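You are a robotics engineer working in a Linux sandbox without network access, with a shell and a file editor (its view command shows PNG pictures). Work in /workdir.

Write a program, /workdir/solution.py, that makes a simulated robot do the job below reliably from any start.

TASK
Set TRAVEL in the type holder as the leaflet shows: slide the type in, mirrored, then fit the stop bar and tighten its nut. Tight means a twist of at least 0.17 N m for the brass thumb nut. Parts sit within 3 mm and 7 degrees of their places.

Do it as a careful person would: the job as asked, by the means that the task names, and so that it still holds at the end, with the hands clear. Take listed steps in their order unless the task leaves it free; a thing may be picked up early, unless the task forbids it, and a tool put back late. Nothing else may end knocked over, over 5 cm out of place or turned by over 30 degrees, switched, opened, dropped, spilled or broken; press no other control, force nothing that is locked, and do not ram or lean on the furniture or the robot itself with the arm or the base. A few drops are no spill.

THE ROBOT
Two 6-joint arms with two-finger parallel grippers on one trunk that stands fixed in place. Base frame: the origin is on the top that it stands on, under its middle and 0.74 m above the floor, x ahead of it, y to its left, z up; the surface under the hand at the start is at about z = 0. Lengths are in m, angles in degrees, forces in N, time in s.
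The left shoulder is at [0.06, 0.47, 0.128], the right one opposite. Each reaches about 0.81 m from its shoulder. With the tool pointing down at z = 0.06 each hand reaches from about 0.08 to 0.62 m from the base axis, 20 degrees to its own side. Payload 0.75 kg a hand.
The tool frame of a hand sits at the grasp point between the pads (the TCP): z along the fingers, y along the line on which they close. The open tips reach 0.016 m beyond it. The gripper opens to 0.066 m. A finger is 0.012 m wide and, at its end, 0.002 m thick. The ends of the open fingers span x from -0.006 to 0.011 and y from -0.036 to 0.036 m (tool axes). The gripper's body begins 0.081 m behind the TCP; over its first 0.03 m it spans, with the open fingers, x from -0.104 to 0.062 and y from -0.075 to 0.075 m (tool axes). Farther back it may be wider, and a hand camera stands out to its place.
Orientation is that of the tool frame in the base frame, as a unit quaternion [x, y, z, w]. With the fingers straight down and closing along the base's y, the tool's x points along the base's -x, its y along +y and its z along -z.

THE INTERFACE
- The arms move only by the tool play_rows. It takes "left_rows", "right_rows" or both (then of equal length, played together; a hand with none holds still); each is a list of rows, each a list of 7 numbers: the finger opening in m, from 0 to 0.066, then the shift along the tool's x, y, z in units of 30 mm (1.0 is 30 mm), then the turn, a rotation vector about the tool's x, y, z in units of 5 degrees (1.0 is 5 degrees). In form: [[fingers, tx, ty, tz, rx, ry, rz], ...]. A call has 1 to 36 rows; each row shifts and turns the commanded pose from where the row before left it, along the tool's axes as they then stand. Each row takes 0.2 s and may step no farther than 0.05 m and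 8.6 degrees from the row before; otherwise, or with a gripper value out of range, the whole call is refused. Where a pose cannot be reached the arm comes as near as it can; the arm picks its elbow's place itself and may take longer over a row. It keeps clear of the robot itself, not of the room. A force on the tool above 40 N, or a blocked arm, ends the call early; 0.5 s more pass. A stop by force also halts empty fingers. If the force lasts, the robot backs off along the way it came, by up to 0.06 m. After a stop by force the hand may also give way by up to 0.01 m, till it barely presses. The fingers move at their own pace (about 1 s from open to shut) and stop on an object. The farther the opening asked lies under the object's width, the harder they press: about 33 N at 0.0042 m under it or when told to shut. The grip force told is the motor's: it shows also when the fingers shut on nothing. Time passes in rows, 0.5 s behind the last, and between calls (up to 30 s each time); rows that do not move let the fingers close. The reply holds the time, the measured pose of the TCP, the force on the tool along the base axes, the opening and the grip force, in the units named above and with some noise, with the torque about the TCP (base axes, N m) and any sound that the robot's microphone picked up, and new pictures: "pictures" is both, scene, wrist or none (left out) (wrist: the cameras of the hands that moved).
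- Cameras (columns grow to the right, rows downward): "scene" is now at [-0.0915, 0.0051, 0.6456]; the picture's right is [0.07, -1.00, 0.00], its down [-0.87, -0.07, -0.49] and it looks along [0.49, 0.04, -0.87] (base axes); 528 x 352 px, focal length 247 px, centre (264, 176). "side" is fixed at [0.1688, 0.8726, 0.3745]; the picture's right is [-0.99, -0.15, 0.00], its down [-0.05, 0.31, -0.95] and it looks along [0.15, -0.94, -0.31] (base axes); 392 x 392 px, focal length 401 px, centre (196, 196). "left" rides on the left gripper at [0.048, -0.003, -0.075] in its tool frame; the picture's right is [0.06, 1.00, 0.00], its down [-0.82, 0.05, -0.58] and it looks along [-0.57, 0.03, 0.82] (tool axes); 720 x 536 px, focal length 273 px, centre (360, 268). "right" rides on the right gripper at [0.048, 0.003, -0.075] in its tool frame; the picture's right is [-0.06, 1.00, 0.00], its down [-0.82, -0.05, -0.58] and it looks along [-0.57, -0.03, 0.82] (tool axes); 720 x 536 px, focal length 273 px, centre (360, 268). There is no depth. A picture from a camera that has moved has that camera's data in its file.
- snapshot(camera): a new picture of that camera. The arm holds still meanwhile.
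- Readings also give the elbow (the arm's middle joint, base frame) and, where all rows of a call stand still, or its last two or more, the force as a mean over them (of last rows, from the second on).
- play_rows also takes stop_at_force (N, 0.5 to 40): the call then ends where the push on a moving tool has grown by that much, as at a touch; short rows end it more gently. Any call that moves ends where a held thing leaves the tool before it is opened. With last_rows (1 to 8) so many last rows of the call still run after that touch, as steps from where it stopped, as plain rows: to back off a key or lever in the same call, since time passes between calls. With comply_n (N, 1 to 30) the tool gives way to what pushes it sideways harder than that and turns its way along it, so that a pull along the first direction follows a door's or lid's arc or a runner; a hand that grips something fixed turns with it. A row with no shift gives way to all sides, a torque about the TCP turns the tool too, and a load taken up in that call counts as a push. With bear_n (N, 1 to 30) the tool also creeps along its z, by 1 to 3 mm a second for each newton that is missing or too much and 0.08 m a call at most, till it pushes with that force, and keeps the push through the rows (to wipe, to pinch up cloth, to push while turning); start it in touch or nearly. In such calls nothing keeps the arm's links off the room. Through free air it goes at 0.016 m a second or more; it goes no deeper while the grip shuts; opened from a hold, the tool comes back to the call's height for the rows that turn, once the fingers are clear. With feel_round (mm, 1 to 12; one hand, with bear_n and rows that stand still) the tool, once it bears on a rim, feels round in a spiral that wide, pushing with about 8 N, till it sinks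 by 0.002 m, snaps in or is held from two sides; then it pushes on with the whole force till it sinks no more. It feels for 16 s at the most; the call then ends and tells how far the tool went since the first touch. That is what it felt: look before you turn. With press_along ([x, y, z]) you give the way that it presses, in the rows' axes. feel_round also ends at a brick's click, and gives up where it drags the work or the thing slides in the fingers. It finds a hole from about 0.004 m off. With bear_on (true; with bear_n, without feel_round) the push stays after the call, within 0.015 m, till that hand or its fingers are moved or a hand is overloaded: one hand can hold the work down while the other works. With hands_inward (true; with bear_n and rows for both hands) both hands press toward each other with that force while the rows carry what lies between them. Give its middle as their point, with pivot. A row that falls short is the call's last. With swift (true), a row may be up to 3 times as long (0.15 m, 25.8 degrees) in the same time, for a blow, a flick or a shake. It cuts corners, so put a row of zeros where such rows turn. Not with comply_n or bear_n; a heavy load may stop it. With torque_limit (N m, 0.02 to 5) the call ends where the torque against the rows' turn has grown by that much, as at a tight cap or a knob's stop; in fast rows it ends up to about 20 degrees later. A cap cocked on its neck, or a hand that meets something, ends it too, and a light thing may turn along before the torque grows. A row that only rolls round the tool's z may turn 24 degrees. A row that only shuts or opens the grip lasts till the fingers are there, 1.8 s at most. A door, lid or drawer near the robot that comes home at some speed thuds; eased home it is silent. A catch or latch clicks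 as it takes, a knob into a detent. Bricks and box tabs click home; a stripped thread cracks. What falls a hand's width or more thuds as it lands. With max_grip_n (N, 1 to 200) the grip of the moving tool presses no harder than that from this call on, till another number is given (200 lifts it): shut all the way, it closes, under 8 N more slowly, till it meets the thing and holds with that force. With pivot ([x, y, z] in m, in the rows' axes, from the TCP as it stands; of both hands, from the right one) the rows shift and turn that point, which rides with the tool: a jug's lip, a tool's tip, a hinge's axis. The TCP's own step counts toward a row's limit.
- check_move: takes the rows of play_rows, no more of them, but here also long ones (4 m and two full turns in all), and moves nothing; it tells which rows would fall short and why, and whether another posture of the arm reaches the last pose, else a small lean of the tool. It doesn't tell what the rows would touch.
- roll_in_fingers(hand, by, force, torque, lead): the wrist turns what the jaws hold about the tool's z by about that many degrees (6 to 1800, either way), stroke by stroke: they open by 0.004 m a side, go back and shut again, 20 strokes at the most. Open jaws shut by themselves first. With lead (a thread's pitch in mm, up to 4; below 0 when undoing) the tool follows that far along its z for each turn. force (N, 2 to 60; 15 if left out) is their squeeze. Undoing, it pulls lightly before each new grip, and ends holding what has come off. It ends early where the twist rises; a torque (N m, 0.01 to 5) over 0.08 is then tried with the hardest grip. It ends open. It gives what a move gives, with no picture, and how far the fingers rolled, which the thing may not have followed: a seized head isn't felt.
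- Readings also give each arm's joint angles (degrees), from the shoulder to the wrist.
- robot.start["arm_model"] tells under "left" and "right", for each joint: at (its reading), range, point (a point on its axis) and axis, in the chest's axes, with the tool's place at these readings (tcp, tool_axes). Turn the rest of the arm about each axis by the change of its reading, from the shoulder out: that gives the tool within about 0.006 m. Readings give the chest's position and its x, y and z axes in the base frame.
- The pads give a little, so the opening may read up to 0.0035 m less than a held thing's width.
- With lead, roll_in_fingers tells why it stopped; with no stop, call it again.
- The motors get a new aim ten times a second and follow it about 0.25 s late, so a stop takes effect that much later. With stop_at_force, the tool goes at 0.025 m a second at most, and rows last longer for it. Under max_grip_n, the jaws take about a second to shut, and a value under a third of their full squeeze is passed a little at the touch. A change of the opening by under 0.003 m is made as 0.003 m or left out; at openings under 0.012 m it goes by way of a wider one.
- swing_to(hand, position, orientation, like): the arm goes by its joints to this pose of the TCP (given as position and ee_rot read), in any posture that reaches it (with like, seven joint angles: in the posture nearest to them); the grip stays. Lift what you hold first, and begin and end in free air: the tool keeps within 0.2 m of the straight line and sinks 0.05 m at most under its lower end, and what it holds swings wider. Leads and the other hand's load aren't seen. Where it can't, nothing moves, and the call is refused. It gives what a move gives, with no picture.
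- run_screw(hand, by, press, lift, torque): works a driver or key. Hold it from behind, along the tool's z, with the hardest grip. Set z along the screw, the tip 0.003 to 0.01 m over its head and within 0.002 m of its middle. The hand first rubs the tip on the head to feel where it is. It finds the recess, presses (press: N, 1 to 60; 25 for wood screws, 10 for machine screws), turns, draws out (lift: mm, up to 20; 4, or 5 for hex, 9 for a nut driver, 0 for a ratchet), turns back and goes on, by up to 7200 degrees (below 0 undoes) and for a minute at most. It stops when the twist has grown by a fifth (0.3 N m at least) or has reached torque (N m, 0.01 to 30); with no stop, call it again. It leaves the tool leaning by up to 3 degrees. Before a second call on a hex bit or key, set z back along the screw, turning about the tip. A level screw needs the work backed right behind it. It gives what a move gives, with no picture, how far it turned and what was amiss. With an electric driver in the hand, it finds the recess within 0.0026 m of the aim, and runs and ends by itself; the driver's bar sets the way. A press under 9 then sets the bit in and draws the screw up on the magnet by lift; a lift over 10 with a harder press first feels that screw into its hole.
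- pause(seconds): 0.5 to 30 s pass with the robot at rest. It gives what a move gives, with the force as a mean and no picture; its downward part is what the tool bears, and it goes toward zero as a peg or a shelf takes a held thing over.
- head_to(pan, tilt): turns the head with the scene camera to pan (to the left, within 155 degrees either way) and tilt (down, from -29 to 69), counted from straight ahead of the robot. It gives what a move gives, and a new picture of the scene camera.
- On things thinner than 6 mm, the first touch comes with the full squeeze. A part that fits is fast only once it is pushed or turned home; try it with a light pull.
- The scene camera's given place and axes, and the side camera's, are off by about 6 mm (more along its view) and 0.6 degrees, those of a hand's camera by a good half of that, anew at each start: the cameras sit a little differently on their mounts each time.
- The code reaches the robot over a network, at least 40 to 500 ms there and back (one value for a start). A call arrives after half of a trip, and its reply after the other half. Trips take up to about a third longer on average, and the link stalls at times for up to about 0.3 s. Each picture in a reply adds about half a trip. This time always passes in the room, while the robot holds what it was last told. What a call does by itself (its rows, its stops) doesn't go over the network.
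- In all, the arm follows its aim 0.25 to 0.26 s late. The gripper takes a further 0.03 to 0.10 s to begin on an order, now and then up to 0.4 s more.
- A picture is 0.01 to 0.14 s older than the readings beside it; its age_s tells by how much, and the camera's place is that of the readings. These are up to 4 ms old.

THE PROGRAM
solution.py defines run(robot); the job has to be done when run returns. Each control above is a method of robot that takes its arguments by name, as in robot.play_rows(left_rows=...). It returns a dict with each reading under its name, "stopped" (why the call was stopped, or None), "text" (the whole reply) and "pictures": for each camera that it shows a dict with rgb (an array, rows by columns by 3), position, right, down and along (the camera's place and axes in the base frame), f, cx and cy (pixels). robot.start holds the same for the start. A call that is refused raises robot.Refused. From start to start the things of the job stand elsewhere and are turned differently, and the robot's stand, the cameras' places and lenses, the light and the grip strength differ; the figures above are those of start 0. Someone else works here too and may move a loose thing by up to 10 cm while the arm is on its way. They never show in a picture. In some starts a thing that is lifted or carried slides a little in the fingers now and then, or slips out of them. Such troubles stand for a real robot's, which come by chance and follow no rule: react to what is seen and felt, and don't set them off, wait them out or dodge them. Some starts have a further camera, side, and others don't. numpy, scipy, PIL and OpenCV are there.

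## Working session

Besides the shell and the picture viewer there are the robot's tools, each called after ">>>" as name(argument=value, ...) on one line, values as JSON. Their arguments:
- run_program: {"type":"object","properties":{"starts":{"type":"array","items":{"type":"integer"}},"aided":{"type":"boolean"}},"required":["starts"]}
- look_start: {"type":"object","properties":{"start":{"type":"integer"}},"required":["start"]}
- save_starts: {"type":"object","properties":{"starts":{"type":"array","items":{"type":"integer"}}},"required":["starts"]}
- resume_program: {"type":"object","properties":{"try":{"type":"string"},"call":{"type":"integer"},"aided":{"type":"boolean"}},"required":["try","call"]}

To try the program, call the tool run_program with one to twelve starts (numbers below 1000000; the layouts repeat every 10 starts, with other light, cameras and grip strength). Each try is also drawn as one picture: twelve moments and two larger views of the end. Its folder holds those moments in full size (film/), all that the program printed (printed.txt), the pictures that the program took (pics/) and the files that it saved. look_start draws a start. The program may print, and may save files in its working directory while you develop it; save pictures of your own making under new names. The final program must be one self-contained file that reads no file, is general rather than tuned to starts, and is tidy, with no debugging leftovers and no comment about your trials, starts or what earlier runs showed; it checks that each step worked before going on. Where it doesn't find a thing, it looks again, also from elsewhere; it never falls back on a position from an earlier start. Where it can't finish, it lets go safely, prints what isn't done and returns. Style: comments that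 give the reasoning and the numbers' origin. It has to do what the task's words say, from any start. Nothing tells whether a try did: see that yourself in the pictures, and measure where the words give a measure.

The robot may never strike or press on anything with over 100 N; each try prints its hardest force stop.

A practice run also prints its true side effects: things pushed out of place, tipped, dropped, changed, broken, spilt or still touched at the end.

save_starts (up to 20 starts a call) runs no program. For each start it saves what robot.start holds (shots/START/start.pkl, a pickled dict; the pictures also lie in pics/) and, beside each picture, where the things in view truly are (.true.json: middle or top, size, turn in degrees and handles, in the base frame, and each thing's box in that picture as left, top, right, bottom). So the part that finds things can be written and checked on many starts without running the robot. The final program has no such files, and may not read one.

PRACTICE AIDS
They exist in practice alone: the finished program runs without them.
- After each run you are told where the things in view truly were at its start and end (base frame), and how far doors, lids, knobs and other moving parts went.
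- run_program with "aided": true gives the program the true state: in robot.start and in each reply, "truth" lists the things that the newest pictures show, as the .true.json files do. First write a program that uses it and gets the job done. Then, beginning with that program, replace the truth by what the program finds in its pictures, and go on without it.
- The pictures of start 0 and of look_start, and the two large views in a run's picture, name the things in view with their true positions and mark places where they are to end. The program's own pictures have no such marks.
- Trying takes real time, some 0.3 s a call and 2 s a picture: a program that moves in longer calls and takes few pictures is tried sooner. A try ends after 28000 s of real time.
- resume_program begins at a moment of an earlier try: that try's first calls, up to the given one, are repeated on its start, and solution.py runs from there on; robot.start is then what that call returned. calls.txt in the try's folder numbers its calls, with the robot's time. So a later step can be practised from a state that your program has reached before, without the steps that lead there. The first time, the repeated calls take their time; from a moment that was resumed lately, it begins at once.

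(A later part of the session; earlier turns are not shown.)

View /workdir/v/a.png

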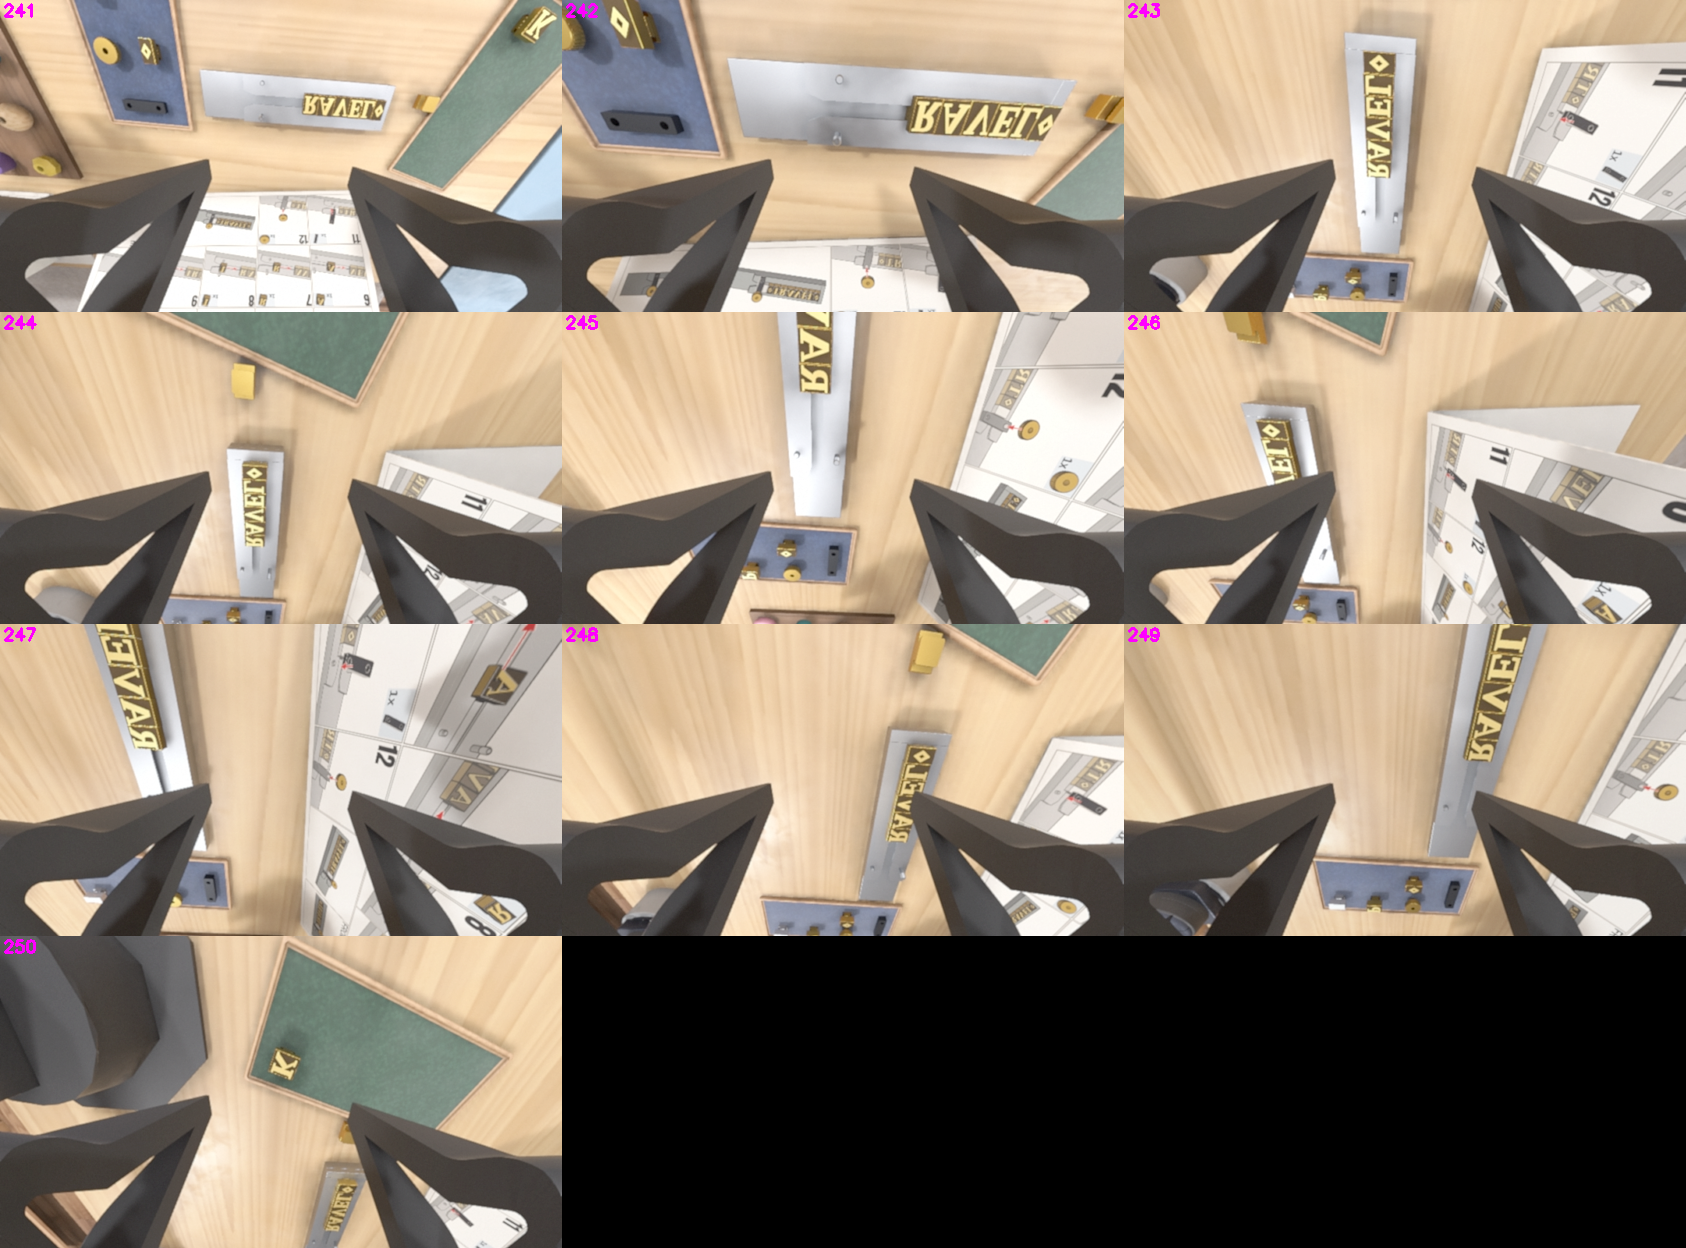

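```bash
cd /workdir && wc -l src/*.py && cat src/10_base.py src/20_arm.py
```

```text
   60 src/10_base.py
  247 src/20_arm.py
  172 src/30_edges.py
  136 src/40_models.py
  187 src/50_parts.py
  502 src/60_job.py
 1304 total
import cv2
import numpy as np
from scipy.ndimage import map_coordinates
from scipy.spatial.transform import Rotation


class Trouble(Exception):
    """A step did not work; the text says what was seen."""


# ---------------------------------------------------------------- geometry
# Poses are 4 x 4 matrices. Lengths are in mm and angles in degrees, except
# joint angles and rotation vectors, which are in radians.

inv = np.linalg.inv
norm = np.linalg.norm


def motion(shift=(0, 0, 0), turn=(0, 0, 0)):
    pose = np.eye(4)
    pose[:3, :3] = cv2.Rodrigues(np.array(turn, float))[0]
    pose[:3, 3] = shift
    return pose


def at(x=0.0, y=0.0, z=0.0, yaw=0.0):
    return motion((x, y, z), (0, 0, np.radians(yaw)))


def down(x=0.0, y=0.0, z=0.0, yaw=0.0, lean=0.0):
    """Fingertips at a point, pointing down and, by lean, forward along the yaw."""
    return at(x, y, z, yaw) @ motion(turn=(0, np.radians(180 - lean), 0))


def moved(pose, points):
    return np.asarray(points, float) @ pose[:3, :3].T + pose[:3, 3]


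def turn_of(pose):
    return Rotation.from_matrix(pose[:3, :3]).as_rotvec()


def gap(pose, goal):
    """Shift and turn, along the base axes, that take pose to goal."""
    return np.r_[goal[:3, 3] - pose[:3, 3], turn_of(goal @ inv(pose))]


def yaw_of(pose):
    """Heading, read off the y axis, which a leaning tool keeps level."""
    return np.degrees(np.arctan2(-pose[0, 1], pose[1, 1]))


def tilt_of(pose):
    return np.degrees(np.arccos(np.clip(pose[2, 2], -1, 1)))


def wrapped(angle, period=360):
    return (angle + period / 2) % period - period / 2


# -------------------------------------------------------------------- arms

TIP = np.array([3.0, 0, 16])    # the middle between the fingertips, from the TCP
OPEN = 66.0
JOINTS = [0, 1, 3, 4, 5, 6]     # the third joint of the readings is a dummy
LEAST_TURN = np.radians([0.03, 0.03, 0.04, 0.06, 0.06, 0.15])   # smaller turns are worth under 0.3 mm

# What the readings do not show, and how large it may be: an offset of each joint,
# sag of four joints per mm of lever, a shift of the arm and the camera's seat.
OFFSET, SAG, SHIFT, SEAT = slice(0, 6), slice(6, 10), slice(10, 13), slice(13, 19)
SAGGING = [1, 2, 3, 4]
ERROR_SIGMA = np.r_[np.radians([1, 0.7, 1, 3, 3, 3]), [1.5e-5] * 4, [3] * 3,
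                    [3] * 3, [np.radians(0.3)] * 3]

# The cameras' seats as the task gives them, moved from the TCP to the fingertips.
CAMERA_SEAT = {
    "left": motion((48, -3, -75) - TIP, np.radians([-28.09, -26.46, 83.61])),
    "right": motion((48, 3, -75) - TIP, np.radians([-26.87, -28.54, 90.21])),
}


class Lag:
    """Foretells how far the joints of an arm come to rest from their aims, from its last moves
    (a Gaussian process). A joint's way is 1 or -1 as it last turned, and 0 if it stood still."""

    def __init__(self, chain):
        self.chain = chain
        self.q, self.way, self.extra, self.weights = np.zeros((4, 0, 6))

    def typical(self, q, way):
        """Sag and friction as the readings of both arms showed them. At the shoulder
        both grow with the hand's lever, here in units of 100 mm."""
        lever = -self.chain(q)[1][2, 1] / 100
        sag, friction = [0, 0.33 * lever - 0.8, -0.1, 0, 0.2, 0], [0.32, 0.15 * lever, 0.5, 0.15, 0.15, 0.3]
        return np.radians(sag - way * friction)

    def kinship(self, q, way, index):
        """Moves are akin by posture, by way and by time. The spreads, in degrees, are those
        that foretold logged moves best."""
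        near = np.exp(-((q[:, None, 1:] - self.q[:, 1:]) ** 2).sum(2) / (2 * np.radians(24) ** 2))
        recent = np.exp(-np.abs(index[:, None] - np.arange(len(self.q))) / 3)
        same = way.T[:, :, None] * self.way.T[:, None]
        return 0.4 ** 2 + 0.1 ** 2 * same + near * (0.22 ** 2 + 0.08 ** 2 * same) + recent * 0.13 ** 2 * (1 + same)

    def learn(self, q, way, lag):
        extra = lag - self.typical(q, way)
        self.q, self.way, self.extra = (np.vstack([old[-150:], new]) for old, new in
                                        ((self.q, q), (self.way, way), (self.extra, extra)))
        noise = np.where(self.way.T == 0, 10, 0.1)[:, None] ** 2 * np.eye(len(self.q))
        kinship = self.kinship(self.q, self.way, np.arange(len(self.q)))
        self.weights = np.linalg.solve(kinship + noise, self.extra.T[..., None])[..., 0].T

    def expected(self, q, way):
        kinship = self.kinship(q[None], way[None], np.array([len(self.q)]))[:, 0].T
        return self.typical(q, way) + (kinship * self.weights).sum(0)


class Arm:
    """One arm, steered by the true pose of the point between its fingertips."""

    def __init__(self, robot, side):
        self.robot, self.side = robot, side
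        model = robot.start["arm_model"][side]
        chest = np.array(robot.start["chest position"])
        self.zero = np.radians(model["at"])[JOINTS]
        self.limits = np.radians(model["range"])[JOINTS]
        self.points = 1000 * (np.array(model["point"])[JOINTS] + chest)
        axes = np.array(model["axis"])[JOINTS]
        self.axes = axes / norm(axes, axis=1)[:, None]
        turn = Rotation.from_matrix(np.array(model["tool_axes"]).T).as_rotvec()
        self.zero_pose = motion(1000 * (model["tcp"] + chest), turn)
        self.roll_way = np.r_[np.zeros(5), np.sign(self.axes[5] @ self.zero_pose[:3, 2])]
        self.error = np.zeros(len(ERROR_SIGMA))
        self.frame = np.eye(4)      # takes this arm's base frame to the one that both arms share
        self.read(robot.start)
        self.aim = self.q.copy()
        self.opening = self.width
        self.lag = Lag(self.chain)

    def chain(self, q):
        """TCP pose and Jacobian of the arm as drawn."""
        link, axes, points = np.eye(4), [], []
        for axis, point, angle in zip(self.axes, self.points, q - self.zero):
            axes.append(link[:3, :3] @ axis)
            points.append(moved(link, point))
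            step = motion(turn=axis * angle)
            step[:3, 3] = point - step[:3, :3] @ point
            link = link @ step
        pose = link @ self.zero_pose
        return pose, np.vstack([np.cross(axes, pose[:3, 3] - np.array(points)).T, np.array(axes).T])

    def true_chain(self, q, error=None):
        """Fingertip pose and Jacobian with the hidden errors allowed for."""
        error = self.error if error is None else error
        bent = q + error[OFFSET]
        bent[SAGGING] -= error[SAG] * self.chain(q)[1][2, SAGGING]
        pose, jacobian = self.chain(bent)
        jacobian[:3] += np.cross(jacobian[3:].T, pose[:3, :3] @ TIP).T
        return self.frame @ motion(error[SHIFT]) @ pose @ motion(TIP), jacobian

    def seat(self, error=None):
        seat = (self.error if error is None else error)[SEAT]
        return motion(seat[:3]) @ CAMERA_SEAT[self.side] @ motion(turn=seat[3:])

    @property
    def pose(self):
        return self.true_chain(self.q)[0]

    def solve(self, chain, goal, q):
        """Joint angles near q that bring chain to goal, or None."""
        weight = np.r_[1, 1, 1, 200, 200, 200]      # the hand is some 200 mm long
        for _ in range(40):
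            pose, jacobian = chain(q)
            miss, jacobian = gap(pose, goal) * weight, jacobian * weight[:, None]
            if norm(miss) < 0.02:
                return q
            step = np.linalg.solve(jacobian.T @ jacobian + np.eye(6), jacobian.T @ miss)
            q = q + step * min(1, 0.3 / np.abs(step).max())
        return None

    def joints_for(self, goal, q, margin=1):
        """Joint angles near q for a true pose, by margin degrees inside the limits, or None."""
        q = self.solve(self.true_chain, goal, q)
        if q is None:
            return None
        q = np.r_[q[:5], wrapped(q[5], 2 * np.pi)]
        return q if np.all(np.minimum(q - self.limits[:, 0], self.limits[:, 1] - q) > np.radians(margin)) else None

    def reaches(self, *goals):
        """Whether poses are in easy reach. A stretched elbow is soft and wayward; folded beyond
        152 degrees, it lets the hand meet the arm's own foot."""
        postures = (self.joints_for(goal, self.q, 5) for goal in goals)
        return all(q is not None and 24 < np.degrees(q[2]) < 150 for q in postures)

    def read(self, reply):
        turn = Rotation.from_quat(reply[self.side + "_ee_rot"]).as_rotvec()
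        pose = motion(1000 * np.array(reply[self.side + "_position"]), turn)
        coarse = np.radians(reply[self.side + "_joint angles"])[JOINTS]
        fine = self.solve(self.chain, pose, coarse)     # the pose is told with more digits
        self.q = coarse if fine is None else fine
        self.width = 1000 * reply[self.side + "_width"]
        self.reply = reply

    def play(self, aims, rest=1, picture=False, **options):
        """Run through joint aims; the rows are the steps between their TCP poses."""
        opening = float(np.clip(self.opening, 0, OPEN)) / 1000
        rows, last = [], self.chain(self.aim)[0]
        for aim in aims:
            pose = self.chain(aim)[0]
            step = inv(last) @ pose
            rows.append([opening, *(step[:3, 3] / 30).tolist(), *(np.degrees(turn_of(step)) / 5).tolist()])
            last = pose
        rows += [[opening, 0, 0, 0, 0, 0, 0]] * rest
        for first in range(0, len(rows), 36):
            pictures = "wrist" if picture and first + 36 >= len(rows) else "none"
            try:
                self.read(self.robot.play_rows(**{self.side + "_rows": rows[first:first + 36]},
                                               pictures=pictures, **options))
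            except self.robot.Refused as refusal:
                self.aim = aims[min(first, len(aims)) - 1] if first else self.aim
                raise Trouble("a move of the %s arm was refused: %s" % (self.side, refusal))
            if self.reply["stopped"] or "out of reach" in self.reply["text"]:
                self.aim = self.q.copy()
                return False
        if len(aims):
            self.aim = aims[-1]
        return True

    def plan(self, start, goal, q, pace):
        """Joint angles along a straight line that eases in and out, or None."""
        def heading(pose):
            # The wrist cannot roll through the direction that faces the shoulder.
            away = np.degrees(np.arctan2(*(pose[1::-1, 3] - self.points[0, 1::-1])))
            return away + wrapped(yaw_of(pose) - away)

        yaws = heading(start), heading(goal)
        first, last = (motion(turn=turn_of(at(yaw=-yaw) @ pose)) for yaw, pose in zip(yaws, (start, goal)))
        tilt = turn_of(inv(first) @ last)
        shift = goal[:3, 3] - start[:3, 3]
        # Easing makes the middle rows 1.57 times the mean; 8.6 degrees a row is the limit.
        count = int(max(norm(shift) / pace, np.hypot(yaws[1] - yaws[0], np.degrees(norm(tilt))) / 4.5)) + 1
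        path = []
        for part in (1 - np.cos(np.pi * np.arange(1, count + 1) / count)) / 2:
            pose = at(*(start[:3, 3] + part * shift), yaws[0] + part * (yaws[1] - yaws[0]))
            q = self.joints_for(pose @ first @ motion(turn=part * tilt), q)
            if q is None:
                return None
            path.append(q)
        return path

    def move(self, *goals, pace=20, touching=False, **options):
        """Go through true poses, at a mean of pace mm a row. Each joint's aim leads by its
        lag, so that the hand follows the line even where a joint turns back. Tells whether it
        got through, which only a torque limit may prevent."""
        start, path = self.pose, [self.q]
        for goal in goals:
            leg = self.plan(start, goal, path[-1], pace)
            if leg is None:
                raise Trouble("the %s hand cannot reach %s" % (self.side, np.round(goal[:3, 3])))
            start, path = goal, path + leg
        aims, held, way = [], self.q.copy(), np.zeros(6)
        for q in path[1:]:
            moves = np.abs(q - held) > LEAST_TURN
            way[moves], held[moves] = np.sign(q - held)[moves], q[moves]
            aims.append(held - self.lag.expected(q, way))
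        if not self.play(aims, **options):
            if "torque_limit" in options:
                return False
            raise Trouble("the %s arm was stopped: %s" % (self.side, self.reply["stopped"] or "out of reach"))
        if not touching:
            # A joint that stuck, though it was to turn a little, lags by more than it shows.
            stuck = (np.abs(self.q - path[0]) < np.radians(0.04)) & (np.ptp(path, axis=0) < np.radians(0.5))
            self.lag.learn(self.q, way, self.q - self.aim - way * stuck * np.radians(0.1))
        return True

    def settle(self, goal, within=0.6, tries=8):
        """Correct until the fingertips are that near to goal, or twice that in height."""
        for _ in range(tries):
            miss = gap(self.pose, goal)
            if norm(miss[:3] * (1, 1, 0.5)) < within and np.degrees(norm(miss[3:])) < 0.3 + within / 2:
                break
            self.move(goal, pace=2, rest=0)
        if _ == tries - 1: note("      settle", _, gap(self.pose, goal)[:3], np.degrees(gap(self.pose, goal)[3:]))  # DEV

    def roll(self, angle, pace=8, **options):
        """Turn the wrist alone, clockwise as seen from behind it; tells whether it got through."""
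        steps = np.linspace(0, np.radians(angle), int(np.ceil(abs(angle) / pace)) + 1)[1:]
        return self.play([self.aim + step * self.roll_way for step in steps], **options)

    def twist(self):
        """The torque with which the wrist turns clockwise, its own friction included, in N m."""
        return -self.chain(self.q)[0][:3, 2] @ self.reply[self.side + "_wrist_torque"]

    def relax(self):
        """Stop pressing on whatever the hand touches."""
        self.move(self.pose, touching=True)

    def set_fingers(self, opening, rest=4, **options):
        self.opening = opening
        self.play([], rest=rest, **options)

    def look(self):
        if self.side not in self.reply["pictures"]:
            self.reply["pictures"] = self.robot.snapshot(camera=self.side)["pictures"]
        return Shot(self)
```

```bash
cd /workdir && cat src/30_edges.py src/40_models.py
```

```text
# ---------------------------------------------------------------- pictures

WARM, LIGHT = 0, 1      # the two layers of a shot in which edges are sought
ANY_STEP, DARKER = (0, 0), (0, -0.3)    # how the layers change across an edge, going outward


class Shot:
    """A hand camera's picture with the arm's state at that time."""

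    def __init__(self, arm):
        picture = arm.reply["pictures"][arm.side]
        self.arm, self.q, self.width, self.rgb = arm, arm.q, arm.width, picture["rgb"]
        self.focal = picture["f"]
        self.centre = np.array([picture["cx"], picture["cy"]]) - 0.5
        self.size = np.array(self.rgb.shape[1::-1])
        soft = cv2.GaussianBlur(self.rgb.astype(np.float32), (0, 0), 0.7)
        red, blue = soft[..., 0], soft[..., 2]
        self.colours = [red + 8, blue + 8, soft.mean(2) + 8]
        # Both layers are ratios, so that they change little with light and shade.
        self.layers = [(red - blue) / (red + blue + 16), np.log(self.colours[2])]
        self.hidden = np.zeros(red.shape, np.uint8)
        for side in (-1, 1):
            for bulk in FINGER_BULK:
                self.hide((bulk + (0, self.width / 2, 0)) * (1, side, 1), inv(arm.seat()))

    def camera(self, error=None):
        return self.arm.true_chain(self.q, error)[0] @ self.arm.seat(error)

    def project(self, points):
        return points[..., :2] / np.maximum(points[..., 2:], 1) * self.focal + self.centre

    def hide(self, corners, to_camera):
        hull = cv2.convexHull(np.int32(self.project(moved(to_camera, corners))))
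        cv2.fillConvexPoly(self.hidden, hull, 1)

    def pixel(self, image, uv):
        uv = np.clip(np.rint(uv), 0, self.size - 1).astype(int)
        return image[uv[..., 1], uv[..., 0]]

    def shows(self, uv, fingers=False):
        inside = np.all((uv > 3) & (uv < self.size - 4), axis=-1)
        return inside if fingers else inside & (self.pixel(self.hidden, uv) == 0)


def sample(image, uv):
    return map_coordinates(image, [uv[..., 1], uv[..., 0]], order=1, mode="nearest")


class Outline:
    """Points along the edges of a thing. Each has the edge's direction, the way out of the
    face that it bounds, and how much each layer is expected to rise that way. Where both
    rises are 0, any step of brightness or colour counts; with far_only, such an edge is left
    out if its wall shows. Blur makes a bright face look larger; swell is by how many pixels it may."""

    def __init__(self, on_fingers=False, far_only=False, swell=0):
        self.table = np.zeros((0, 11))
        self.on_fingers, self.far_only, self.swell = on_fingers, far_only, swell

    points = property(lambda self: self.table[:, :3])
    along = property(lambda self: self.table[:, 3:6])
    out = property(lambda self: self.table[:, 6:9])
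    rise = property(lambda self: self.table[:, 9:])

    def line(self, start, end, out, rise, spacing):
        start, run = np.array(start, float), np.subtract(end, start)
        count = max(1, round(norm(run) / spacing))
        points = start + (0.05 + 0.9 * (np.arange(count)[:, None] + 0.5) / count) * run
        rest = np.tile(np.r_[run / norm(run), out, rise], (count, 1))
        self.table = np.vstack([self.table, np.c_[points, rest]])
        return self

    def path(self, corners, z, rise, spacing):
        """Level edges through corners, with their face on the left."""
        for (x0, y0), (x1, y1) in zip(corners, corners[1:]):
            out = np.array([y1 - y0, x0 - x1, 0]) / np.hypot(y1 - y0, x1 - x0)
            self.line((x0, y0, z), (x1, y1, z), out, rise, spacing)
        return self

    def circle(self, x, y, z, radius, rise, spacing):
        """The rim of a disc, or of a hole if the radius is below 0."""
        angles = np.linspace(0, 2 * np.pi, int(2 * np.pi * abs(radius) / spacing) + 1) * np.sign(radius)
        return self.path(list(zip(x + radius * np.cos(angles), y + radius * np.sin(angles))), z, rise, spacing)


def seen_edges(shot, outline, to_camera):
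    """Pixels of an outline's points, their outward directions, and which are in view."""
    points = moved(to_camera, outline.points)
    uv = shot.project(points)
    along = shot.project(points + 0.1 * outline.along @ to_camera[:3, :3].T) - uv
    out = outline.out @ to_camera[:3, :3].T
    across = along[:, ::-1] * (1, -1) / (norm(along, axis=1)[:, None] + 1e-9)
    across *= np.sign((across * (shot.project(points + 0.1 * out) - uv)).sum(1))[:, None]
    shown = shot.shows(uv, outline.on_fingers) & (points[:, 2] > 20)
    if outline.far_only:
        shown &= ((out * points).sum(1) > 0) | outline.rise.any(1)
    return uv, across, shown


def find_edges(shot, outline, to_camera, reach):
    """Seeks each edge up to reach pixels to either side of where it is expected. Gives the
    points for which one was found, the pixel found and the direction across the edge."""
    uv, across, shown = seen_edges(shot, outline, to_camera)
    offsets = np.arange(-reach - 0.5, reach + 0.6, 0.5)
    grid = (uv[:, None, None] + offsets[:, None, None] * across[:, None, None]
            + np.array([-1, 0, 1])[:, None] * (across[:, ::-1] * (1, -1))[:, None, None])
    # Relative slopes, but linear in the pixels, or blur would shift an edge to its dark side.
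    profiles = [sample(colour, grid).mean(2) for colour in shot.colours]
    red, blue, light = (2 * np.gradient(p, axis=1) / p.mean(1, keepdims=True) for p in profiles)
    warm = (red - blue) / 2
    signed = outline.rise.any(1)
    slope = np.where(signed[:, None], warm * outline.rise[:, :1] + light * outline.rise[:, 1:],
                     np.hypot(light, 1.5 * warm))
    index = np.arange(len(uv))
    peak = slope[:, 1:-1].argmax(1) + 1
    before, top, after = (slope[index, peak + k] for k in (-1, 0, 1))
    offset = offsets[peak] + 0.25 * (before - after) / np.minimum(before - 2 * top + after, -1e-9)
    # Grain, felt and the wood's figure give slopes of about 0.01 a pixel.
    found = shown & (top > np.where(signed, 0.02, 0.03)) & (top >= before) & (top >= after) & (signed | (reach < 4))
    return index[found], (uv + offset[:, None] * across)[found], across[found], shown


def contrast(shot, outline, to_camera, shifts, step=3):
    """How well an outline fits at each of some shifts (camera axes), from -1 to 1."""
    _, across, _ = seen_edges(shot, outline, to_camera)
    signed = outline.rise.any(1)
    uv = shot.project(moved(to_camera, outline.points[signed]) + shifts[:, None])
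    inner, outer = uv - step * across[signed], uv + step * across[signed]
    rise = sum((shot.pixel(layer, outer) - shot.pixel(layer, inner)) * outline.rise[signed, k]
               for k, layer in enumerate(shot.layers))
    shown = shot.shows(inner, outline.on_fingers) & shot.shows(outer, outline.on_fingers)
    return ((np.clip(rise / 0.15, -1, 1) - 0.3) * shown).mean(1)


def fit(views, start, sigma, reaches=(6, 3, 2, 2), prior=None):
    """Adjusts numbers so that outlines lie on their edges. A view is (shot, outline, place),
    where place(numbers) is the pose from the outline to the camera. The numbers are
    expected within sigma of prior. Gives them and, for each view, the share of the points
    in view that have an edge within a pixel, and how many those are."""
    numbers = np.array(start, float)
    prior = numbers.copy() if prior is None else prior
    for reach in reaches:
        edges = [find_edges(shot, outline, place(numbers), reach) for shot, outline, place in views]

        def misses(values):
            return [((shot.project(moved(place(values), outline.points[index])) - uv) * across).sum(1)
                    for (shot, outline, place), (index, uv, across, _) in zip(views, edges)]

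        miss = np.concatenate(misses(numbers))
        slopes = [(np.concatenate(misses(numbers + 0.001 * nudge)) - miss) / 0.001 for nudge in np.diag(sigma)]
        swell = np.concatenate([np.full(len(edge[0]), view[1].swell) for view, edge in zip(views, edges)])
        slopes, step = np.array(slopes + [swell]).T, np.zeros(len(sigma) + 1)
        for _ in range(4):      # Cauchy weights keep wrong edges from pulling
            weighted = slopes.T / (1 + ((miss + slopes @ step) / (reach / 3)) ** 2)
            step = -np.linalg.solve(weighted @ slopes + np.eye(len(step)),
                                    weighted @ miss + np.r_[(numbers - prior) / sigma, 0])
        numbers += step[:-1] * sigma
    near = [int((np.abs(miss) < 1).sum()) for miss in misses(numbers)]
    return numbers, [(count / max(1, edge[3].sum()), count) for count, edge in zip(near, edges)]


def top_view(shot, centre, half, z, scale):
    """The shot as seen from above on the level z, half mm around centre at scale mm a pixel.
    Gives the two layers, where they are valid, and the base x and y of the rows and columns."""
    xs, ys = (c + np.arange(-h, h + 0.01, scale) for c, h in zip(centre, np.broadcast_to(half, 2)))
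    grid = np.stack(np.meshgrid(xs, ys, [z], indexing="ij"), -1)[:, :, 0]
    points = moved(inv(shot.camera()), grid)
    uv = shot.project(points).astype(np.float32)
    layers = [cv2.remap(layer, uv, None, cv2.INTER_LINEAR, borderMode=cv2.BORDER_REPLICATE)
              for layer in shot.layers]
    return layers, shot.shows(uv) & (points[..., 2] > 20), xs, ys


# ------------------------------------------------------- fingers and holder
# All sizes below were measured in hand camera pictures from several sides.

# A finger, from the middle of its tip's inner edge (tool axes, y outward). It grows
# wider and thicker toward the hand, and its inner face falls back.
FINGER_HALF, FINGER_THICK = 5.0, 1.5
FRONT_EDGE, BACK_EDGE = np.array([0.2, 0.447, -1]), np.array([-0.355, 0.096, -1])
# Corners of the blade and the base, which hide the room, with a margin of some pixels.
FINGER_BULK = [np.array([(6.5, -1, 0), (6.5, 3, 0), (-6, -1, 0), (16, 23, -42), (-25, 3, -55), (0, 25, -65)]),
               np.array([(14, 10, -38), (14, 150, -38), (-25, 3, -55), (-50, 4, -80), (-50, 150, -80)])]


def finger_outline(width):
    outline, rise = Outline(on_fingers=True), (0, 0.3)
    front, back = np.array([FINGER_HALF, width / 2, 0]), np.array([-FINGER_HALF, width / 2, 0])
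    outer = front + (0, FINGER_THICK, 0)
    for side in (-1, 1):
        mirror = 1, side, 1
        outline.line(front * mirror, back * mirror, (0, 0, 1), rise, 0.8)
        outline.line(back * mirror, (back + 25 * BACK_EDGE) * mirror, (-1, 0, 0), rise, 1.6)
        outline.line(outer * mirror, (outer + 20 * FRONT_EDGE) * mirror, (0, side, 0), rise, 1.4)
    return outline


# The holder's frame: its middle on the table, y along the channel to the closed end.
HOLDER_HALF = 27.0, 120.5
LANDING, RAILS = 13.0, 21.0     # heights of the channel's floor and of the rails beside it
MOUTH_Y, THROAT_Y, END_Y = -67.0, -54.9, 110.8
MOUTH_HALF, SLOT_HALF = 10.0, 5.4
POST_X, POST_Y = 19.0, -43.0    # the pin is at -x, the stud at +x
PIN_TOP, STUD_TOP = 28.0, 39.0


def holder_outline(free_to):
    """The rim, the posts' tops, and the channel's edges up to the y where type may hide them."""
    x, y = HOLDER_HALF
    outline, to_wood, bevelled = Outline(), (1, 0), x - 0.4
    outline.path([(-bevelled, MOUTH_Y - 6), (-bevelled, -y), (bevelled, -y), (bevelled, MOUTH_Y - 6)],
                 LANDING - 0.2, to_wood, 2.5)
    outline.path([(x, MOUTH_Y), (x, y), (-x, y), (-x, MOUTH_Y)], RAILS, to_wood, 3)
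    for side, top in ((1, STUD_TOP), (-1, PIN_TOP)):
        outline.path([(side * MOUTH_HALF, MOUTH_Y), (side * SLOT_HALF, THROAT_Y)], RAILS, ANY_STEP, 1.5)
        outline.path([(side * SLOT_HALF, THROAT_Y), (side * SLOT_HALF, free_to)], RAILS, ANY_STEP, 3)
        outline.circle(side * POST_X, POST_Y, top, 2.0, DARKER, 0.8)
    return outline.path([(SLOT_HALF, END_Y), (-SLOT_HALF, END_Y)], RAILS, ANY_STEP, 3)


HOLDER, FILLED_HOLDER = holder_outline(END_Y), holder_outline(POST_Y)


def spot_holder(shot):
    """The pose of the grey bar on the wood that has the holder's size, roughly, or None."""
    scale = 3.0
    (warm, light), valid, xs, ys = top_view(shot, (300, 100), (210, 420), RAILS - 4, scale)
    wood = np.median(warm[valid])
    steel = (warm < 0.5 * wood) & (light > np.median(light[valid]) - 1.0)   # the trays' felt is dark
    field = np.where(valid, np.where(steel, 1, -1), 0).astype(np.float32)
    x, y = np.meshgrid(*[np.arange(-50, 51) * scale] * 2, indexing="ij")
    best = 0.65, None       # the holder scores over 0.7, trays and the leaflet up to 0.62
    for yaw in range(-60, 61, 3):
        across, along, _ = np.abs(moved(at(yaw=-yaw), np.stack([x, y, 0 * x], -1))).T.transpose(0, 2, 1)
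        inside = (across < HOLDER_HALF[0]) & (along < HOLDER_HALF[1])
        around = (across < HOLDER_HALF[0] + 20) & (along < HOLDER_HALF[1] + 20) & ~inside
        inside &= across > 14       # the type may cover its middle
        kernel = (inside / inside.sum() - around / around.sum()) / 2
        score = cv2.filter2D(field, -1, kernel.astype(np.float32), borderType=cv2.BORDER_CONSTANT)
        row, column = np.unravel_index(score.argmax(), score.shape)
        if score[row, column] > best[0]:
            best = score[row, column], at(xs[row], ys[column], 0, yaw)
    return best[1]


def nudged(pose, numbers):
    return pose @ motion(numbers[:3], numbers[3:])


def match_holder(shot, holder, span, turn):
    """The holder's pose in the camera, sought within span mm and turn degrees of holder."""
    to_camera, best = inv(shot.camera()), (-1, None)
    steps = np.arange(-span, span + 0.1, 1.5)
    shifts = np.stack(np.meshgrid(steps, steps, [0]), -1).reshape(-1, 3)
    for yaw in np.arange(-turn, turn + 0.1, 1):
        pose = holder @ at(yaw=yaw)
        scores = contrast(shot, HOLDER, to_camera @ pose, shifts @ to_camera[:3, :3].T)
        if scores.max() > best[0]:
            best = scores.max(), to_camera @ motion(shifts[scores.argmax()]) @ pose
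    numbers, [(share, count)] = fit([(shot, HOLDER, lambda n: nudged(best[1], n))], np.zeros(6),
                                    np.r_[8, 8, 8, np.radians([2, 2, 2])], (10, 6, 3, 2))
    return nudged(best[1], numbers), share, count


def match_fingers(shot):
    """The shift of the camera's seat that puts the fingertips where the shot has them."""
    arm, steps = shot.arm, np.arange(-9, 9.1, 0.5)
    shifts = np.stack(np.meshgrid(steps, steps, np.arange(-8, 8.1, 2)), -1).reshape(-1, 3)
    to_camera = inv(CAMERA_SEAT[arm.side])
    scores = contrast(shot, finger_outline(shot.width), to_camera, shifts, step=2)
    return -CAMERA_SEAT[arm.side][:3, :3] @ shifts[scores.argmax()]


def calibrate(arm, sights, holder, closely):
    """Finds the arm's hidden errors and the holder's pose from sights of the holder, each a
    shot and the holder's pose in its camera. Tells how well each shot then fits."""
    sigma = np.r_[ERROR_SIGMA, 100, 100, 1]
    numbers, count = np.r_[arm.error, 0, 0, 0], len(ERROR_SIGMA)
    seat = arm.error[SEAT][:3].copy()
    marks = [HOLDER.points[seen_edges(shot, HOLDER, pose)[2]][::10] for shot, pose in sights]

    def holder_at(values):
        return holder @ motion((*values[count:-1], 0), (0, 0, values[-1]))

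    def place(shot):
        return lambda values: inv(shot.camera(values[:count])) @ holder_at(values)

    def misses(values):
        pixels = [shot.project(moved(place(shot)(values), points)) - shot.project(moved(pose, points))
                  for (shot, pose), points in zip(sights, marks)]
        return np.concatenate([np.ravel(p) / 3 for p in pixels] + [(values[SEAT][:3] - seat) / 0.5, values / sigma])

    # First agree with the separate sights, by the pixels of the holder's outline...
    for _ in range(4):
        miss = misses(numbers)
        slopes = np.array([misses(numbers + 0.001 * nudge) - miss for nudge in np.diag(sigma)]).T / 0.001
        step = np.zeros(len(sigma))
        for _ in range(5):
            weighted = slopes.T / (1 + np.abs(miss + slopes @ step))
            step = -np.linalg.solve(weighted @ slopes, weighted @ miss)
        numbers += step * sigma
    # ...then lay the holder's and the fingers' edges on all pictures at once.
    views = [(shot, HOLDER, place(shot)) for shot, _ in sights]
    views += [(shot, finger_outline(shot.width), lambda n: inv(arm.seat(n[:count]))) for shot, _ in sights]
    numbers, quality = fit(views, numbers, sigma, (5, 3, 2, 2) if closely else (5,), prior=np.zeros(len(sigma)))
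    arm.error = numbers[:count]
    return holder_at(numbers), [share for share, _ in quality]
```

```bash
cd /workdir && cat src/50_parts.py
```

```text
# ------------------------------------------------------------------- parts
# A part's frame is the middle of its underside, with the axes that it has in the holder.

# The width of each type and the corners of its mirrored glyph (x,y in 0.1 mm, holes after "|").
GLYPHS = {
    "ornament": (14.0, "71,0 0,51 -71,0 0,-51 | 27,0 0,-19 -27,0 0,19"),
    "L": (15.4, "-95,-66 -81,-65 -73,-48 76,-47 81,-62 95,-61 95,9 79,10 77,-11 -74,-10 -73,43 -32,51 "
          "-31,68 -95,61"),
    "E": (16.0, "-95,-69 -80,-69 -76,-52 75,-50 80,-70 95,-70 95,58 42,61 42,45 71,42 74,-13 13,-12 "
          "11,22 31,25 30,39 -30,40 -31,25 -10,23 -9,-13 -74,-11 -73,47 -37,55 -37,69 -95,66"),
    "V": (18.9, "-95,9 -95,-10 75,-71 80,-85 95,-84 95,-13 81,-13 76,-28 -31,12 76,49 80,36 95,35 95,85 "
          "79,82 75,69"),
    "A": (20.3, "-95,-92 -80,-89 -74,-78 95,-21 95,17 -72,76 -80,91 -95,89 -95,11 -78,10 -74,27 -34,13 "
          "-35,-43 -74,-55 -77,-36 -95,-35 | -13,-36 -12,8 59,-15"),
    "R": (18.0, "-95,-78 -79,-78 -75,-63 75,-63 79,-80 95,-80 95,11 82,42 57,55 22,55 0,46 -14,29 -75,64 "
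          "-80,80 -95,79 -95,29 -18,-9 -17,-23 -76,-24 -78,-5 -95,-5 | 2,-24 6,3 16,15 46,19 73,8 74,-24"),
    "T": (17.1, "-95,-43 -80,-43 -75,-19 75,-19 73,-57 37,-60 37,-75 95,-75 95,75 37,75 37,60 73,57 75,20 "
          "-75,21 -80,44 -95,44"),
    "K": (20.5, "-95,92 -95,36 -9,-20 -19,-31 -75,-30 -80,-8 -95,-9 -95,-93 -79,-93 -75,-73 76,-72 80,-92 "
          "95,-93 95,-13 79,-9 76,-31 10,-31 75,33 79,22 95,23 95,78 78,78 75,59 23,10 -75,77 -80,92"),
    "P": (15.5, "-95,-65 -78,-66 -75,-49 76,-49 80,-66 95,-68 95,18 87,45 68,65 23,68 -4,59 -22,36 -24,-7 "
          "-74,-7 -79,18 -95,18 | -2,-8 3,17 23,25 63,25 75,9 76,-9"),
}


def rectangle(x, y):
    return [(x, -y), (x, y), (-x, y), (-x, -y), (x, -y)]


class Part:
    """What a kind of part looks like from above. It repeats after a turn of period degrees."""

    sure = 0.8      # the parts score over 0.85 from near by, and other things under 0.75

    def __init__(self, name, half, top, period, outline):
        self.name, self.half, self.top, self.period, self.outline = name, np.array(half), top, period, outline
        x, y = np.meshgrid(*(np.arange(1.25 - h, h - 1.2, 0.5) for h in half), indexing="ij")
        self.face = np.c_[x.ravel(), y.ravel(), np.full(x.size, top)]

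    def colours(self, shot, to_camera):
        """Warmth and light of the points of the top face that show, and which those are."""
        uv = shot.project(moved(to_camera, self.face))
        shown = shot.shows(uv)
        return sample(shot.layers[WARM], uv[shown]), sample(shot.layers[LIGHT], uv[shown]), shown


class Letter(Part):
    """A brass type: a bright glyph, raised by 2 mm over a dark face."""

    def __init__(self, name):
        width, text = GLYPHS[name]
        loops = [np.array([pair.split(",") for pair in loop.split()], float) / 10 for loop in text.split("|")]
        outline = Outline(swell=0.5)
        for loop in loops:
            outline.path([*loop, loop[0]], 21, DARKER, 0.8)
        super().__init__(name, (12, width / 2), 21, 180 if name == "ornament" else 360, outline)
        inside = [[cv2.pointPolygonTest(np.float32(loop), (x, y), True) for x, y, _ in self.face] for loop in loops]
        depth = np.min([inside[0], *-np.array(inside[1:])], axis=0)
        clear = np.abs(depth) > 0.5     # not blurred by an edge
        self.face, self.ink = self.face[clear], depth[clear] > 0

    def likeness(self, shot, to_camera):
        warm, light, shown = self.colours(shot, to_camera)
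        ink = self.ink[shown]
        if shown.mean() < 0.6 or not 0 < ink.mean() < 1 or np.median(warm) < 0.08:
            return 0
        bright = light > (np.median(light[ink]) + np.median(light[~ink])) / 2
        return 1 - 4 * np.mean(bright != ink)       # the most alike, V and a turned A, differ in a tenth


class Plain(Part):
    """A part of one colour, told by its warmth and by its light against the wood's."""

    def __init__(self, name, half, top, period, outline, warm, light):
        super().__init__(name, half, top, period, outline)
        self.warm, self.light = warm, light

    def likeness(self, shot, to_camera):
        warm, light, shown = self.colours(shot, to_camera)
        if shown.mean() < 0.6:
            return 0
        light = light - np.percentile(shot.layers[LIGHT][::8, ::8], 85)
        return float(self.warm[0] < np.median(warm) < self.warm[1] and self.light[0] < np.median(light) < self.light[1])


def bar_outline():
    outline = Outline().path(rectangle(27, 7), 10, ANY_STEP, 1.2)
    return outline.circle(POST_X, 0, 10, -3.25, ANY_STEP, 0.6).circle(-POST_X, 0, 10, -3.25, ANY_STEP, 0.6)


def nut_outline():
    """Chamfer and knurl blur the near half of the rim. Its sides, which show well against the
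    fingers, tell how far away a held nut is."""
    return Outline(on_fingers=True, far_only=True).circle(0, 0, 16, 12, ANY_STEP, 1).circle(0, 0, 16, -3.1, DARKER, 0.5)


LETTERS = {name: Letter(name) for name in GLYPHS}
SPACER = Plain("spacer", (12, 6), 19, 180, Outline().path(rectangle(11.8, 5.8), 19, ANY_STEP, 0.8),
               warm=(-0.12, 0.16), light=(-0.8, 2))
BAR = Plain("stop bar", (27, 7), 10, 180, bar_outline(), warm=(-0.12, 0.16), light=(-4, -0.7))
NUT = Plain("thumb nut", (12, 12), 16, 1, nut_outline(), warm=(0.22, 1), light=(-2.5, 2))

STANDING = np.r_[3, 3, 3, np.radians([0.3, 0.3, 5])]    # how far a spotted pose may be off
HANGING = np.r_[3, 3, 3, np.radians([3, 6, 5])]


def spot(shot, part, centre, half, floor, yaws=None, count=4):
    """Likely poses of a part that stands on the level floor near centre, best first."""
    z = floor + part.top
    scale = float(np.clip(1.3 * (shot.camera()[2, 3] - z) / shot.focal, 0.5, 1.0))
    radius = norm(part.outline.points[:, :2], axis=1).max()
    layers, valid, xs, ys = top_view(shot, centre, np.add(half, radius), z, scale)
    valid = cv2.erode(valid.astype(np.uint8), np.ones((3, 3)))
    # Slopes as complex numbers, capped so that a faint edge counts nearly as a bold one.
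    # Squared, they lose their sign and keep their direction.
    warm, light = (np.dot(np.stack(np.gradient(cv2.GaussianBlur(layer, (0, 0), 0.7)), -1), (1, 1j)) * valid
                   for layer in layers)
    signed = light / np.sqrt(np.abs(light) ** 2 + 0.04 ** 2)
    either = (light ** 2 + 2 * warm ** 2) / (np.abs(light) ** 2 + 2 * np.abs(warm) ** 2 + 0.02 ** 2)
    rise, size = np.sign(part.outline.rise[:, 1]), int(radius / scale) + 1
    if yaws is None:
        yaws = np.arange(0, part.period, 100 / radius)      # the outline moves by 1.7 mm a step
    scores = np.zeros((len(yaws), *valid.shape), np.float32)
    for score, yaw in zip(scores, yaws):
        cells = np.rint(moved(at(yaw=yaw), part.outline.points)[:, :2] / scale).astype(int) + size
        out = moved(at(yaw=yaw), part.outline.out)[:, :2] @ (1, 1j)
        for field, weights in ((signed, out * rise), (either, out ** 2 * (rise == 0))):
            for take in (np.real, np.imag) if weights.any() else ():
                kernel = np.zeros((2 * size + 1,) * 2, np.float32)
                np.add.at(kernel, tuple(cells.T), take(weights) / len(cells))
                score += cv2.filter2D(np.float32(take(field)), -1, kernel, borderType=cv2.BORDER_CONSTANT)
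    best, poses = scores.max(0), []
    best[np.abs(xs - centre[0]) > np.broadcast_to(half, 2)[0]] = 0
    best[:, np.abs(ys - centre[1]) > np.broadcast_to(half, 2)[1]] = 0
    while len(poses) < count and best.max() > 0.25:
        row, column = np.unravel_index(best.argmax(), best.shape)
        poses.append(at(xs[row], ys[column], floor, yaws[scores[:, row, column].argmax()]))
        cv2.circle(best, (int(column), int(row)), int(3 / scale), 0, -1)
    return poses


def examine(shot, part, pose, sigma=STANDING):
    """Lays a part's outline on the shot. Gives its pose, the share of its edges that fit,
    and how like the part its face looks there, both from 0 to 1."""
    to_camera = inv(shot.camera()) @ pose @ at(z=part.top)
    numbers, [(share, count)] = fit([(shot, part.outline, lambda n: nudged(to_camera, n) @ at(z=-part.top))],
                                    np.zeros(6), sigma, (3, 2, 2))
    to_camera = nudged(to_camera, numbers) @ at(z=-part.top)
    if count < 0.2 * len(part.outline.points):
        return pose, 0, 0
    return shot.camera() @ to_camera, share, part.likeness(shot, to_camera)


def find(shot, part, centre, half, floor, count=4):
    """Poses near centre, at any yaw, that look like the part, with their scores, best first."""
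    found = [examine(shot, part, pose) for pose in spot(shot, part, centre, half, floor, None, count)]
    return sorted(((min(share, likeness), pose) for pose, share, likeness in found), key=lambda pair: -pair[0])


def identify(shot, part, centre, half, floor):
    """As find, but only what surely is that part and no other letter."""
    found = [(score, pose) for score, pose in find(shot, part, centre, half, floor) if score > part.sure]
    rivals = [letter for letter in LETTERS.values() if letter is not part and isinstance(part, Letter)]
    return [(score, pose) for score, pose in found
            if all(other < score for rival in rivals for other, _ in find(shot, rival, pose[:2, 3], 3, floor, 1))]


def track(shot, part, pose, hanging=False):
    """The exact pose of a known part that is near pose, or None. Only its edges are asked for,
    since the fingers cast shadows on its face. A hanging part may have slid down in them."""
    yaws = yaw_of(pose) + (np.arange(-16, 17, 4) if part.period > 1 else np.zeros(1))
    seen, share, _ = examine(shot, part, pose, HANGING if hanging else STANDING)
    for slide in (0, 3, 6) if hanging else (0,):
        for guess in spot(shot, part, pose[:2, 3], 6, pose[2, 3] - slide, yaws, 3):
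            other, other_share, _ = examine(shot, part, guess, HANGING if hanging else STANDING)
            if other_share - 0.01 * slide > share:
                seen, share = other, other_share
    note("      track", part.name, (inv(pose) @ seen)[:3, 3], np.degrees(turn_of(inv(pose) @ seen)), round(share, 2))  # DEV
    return seen if share > 0.7 else None


def facing(pose, like, part):
    """Of the poses in which a part looks the same as in pose, the one turned most like another."""
    turn = wrapped(yaw_of(pose) - yaw_of(like))
    return pose @ at(yaw=wrapped(turn, part.period) - turn)
```

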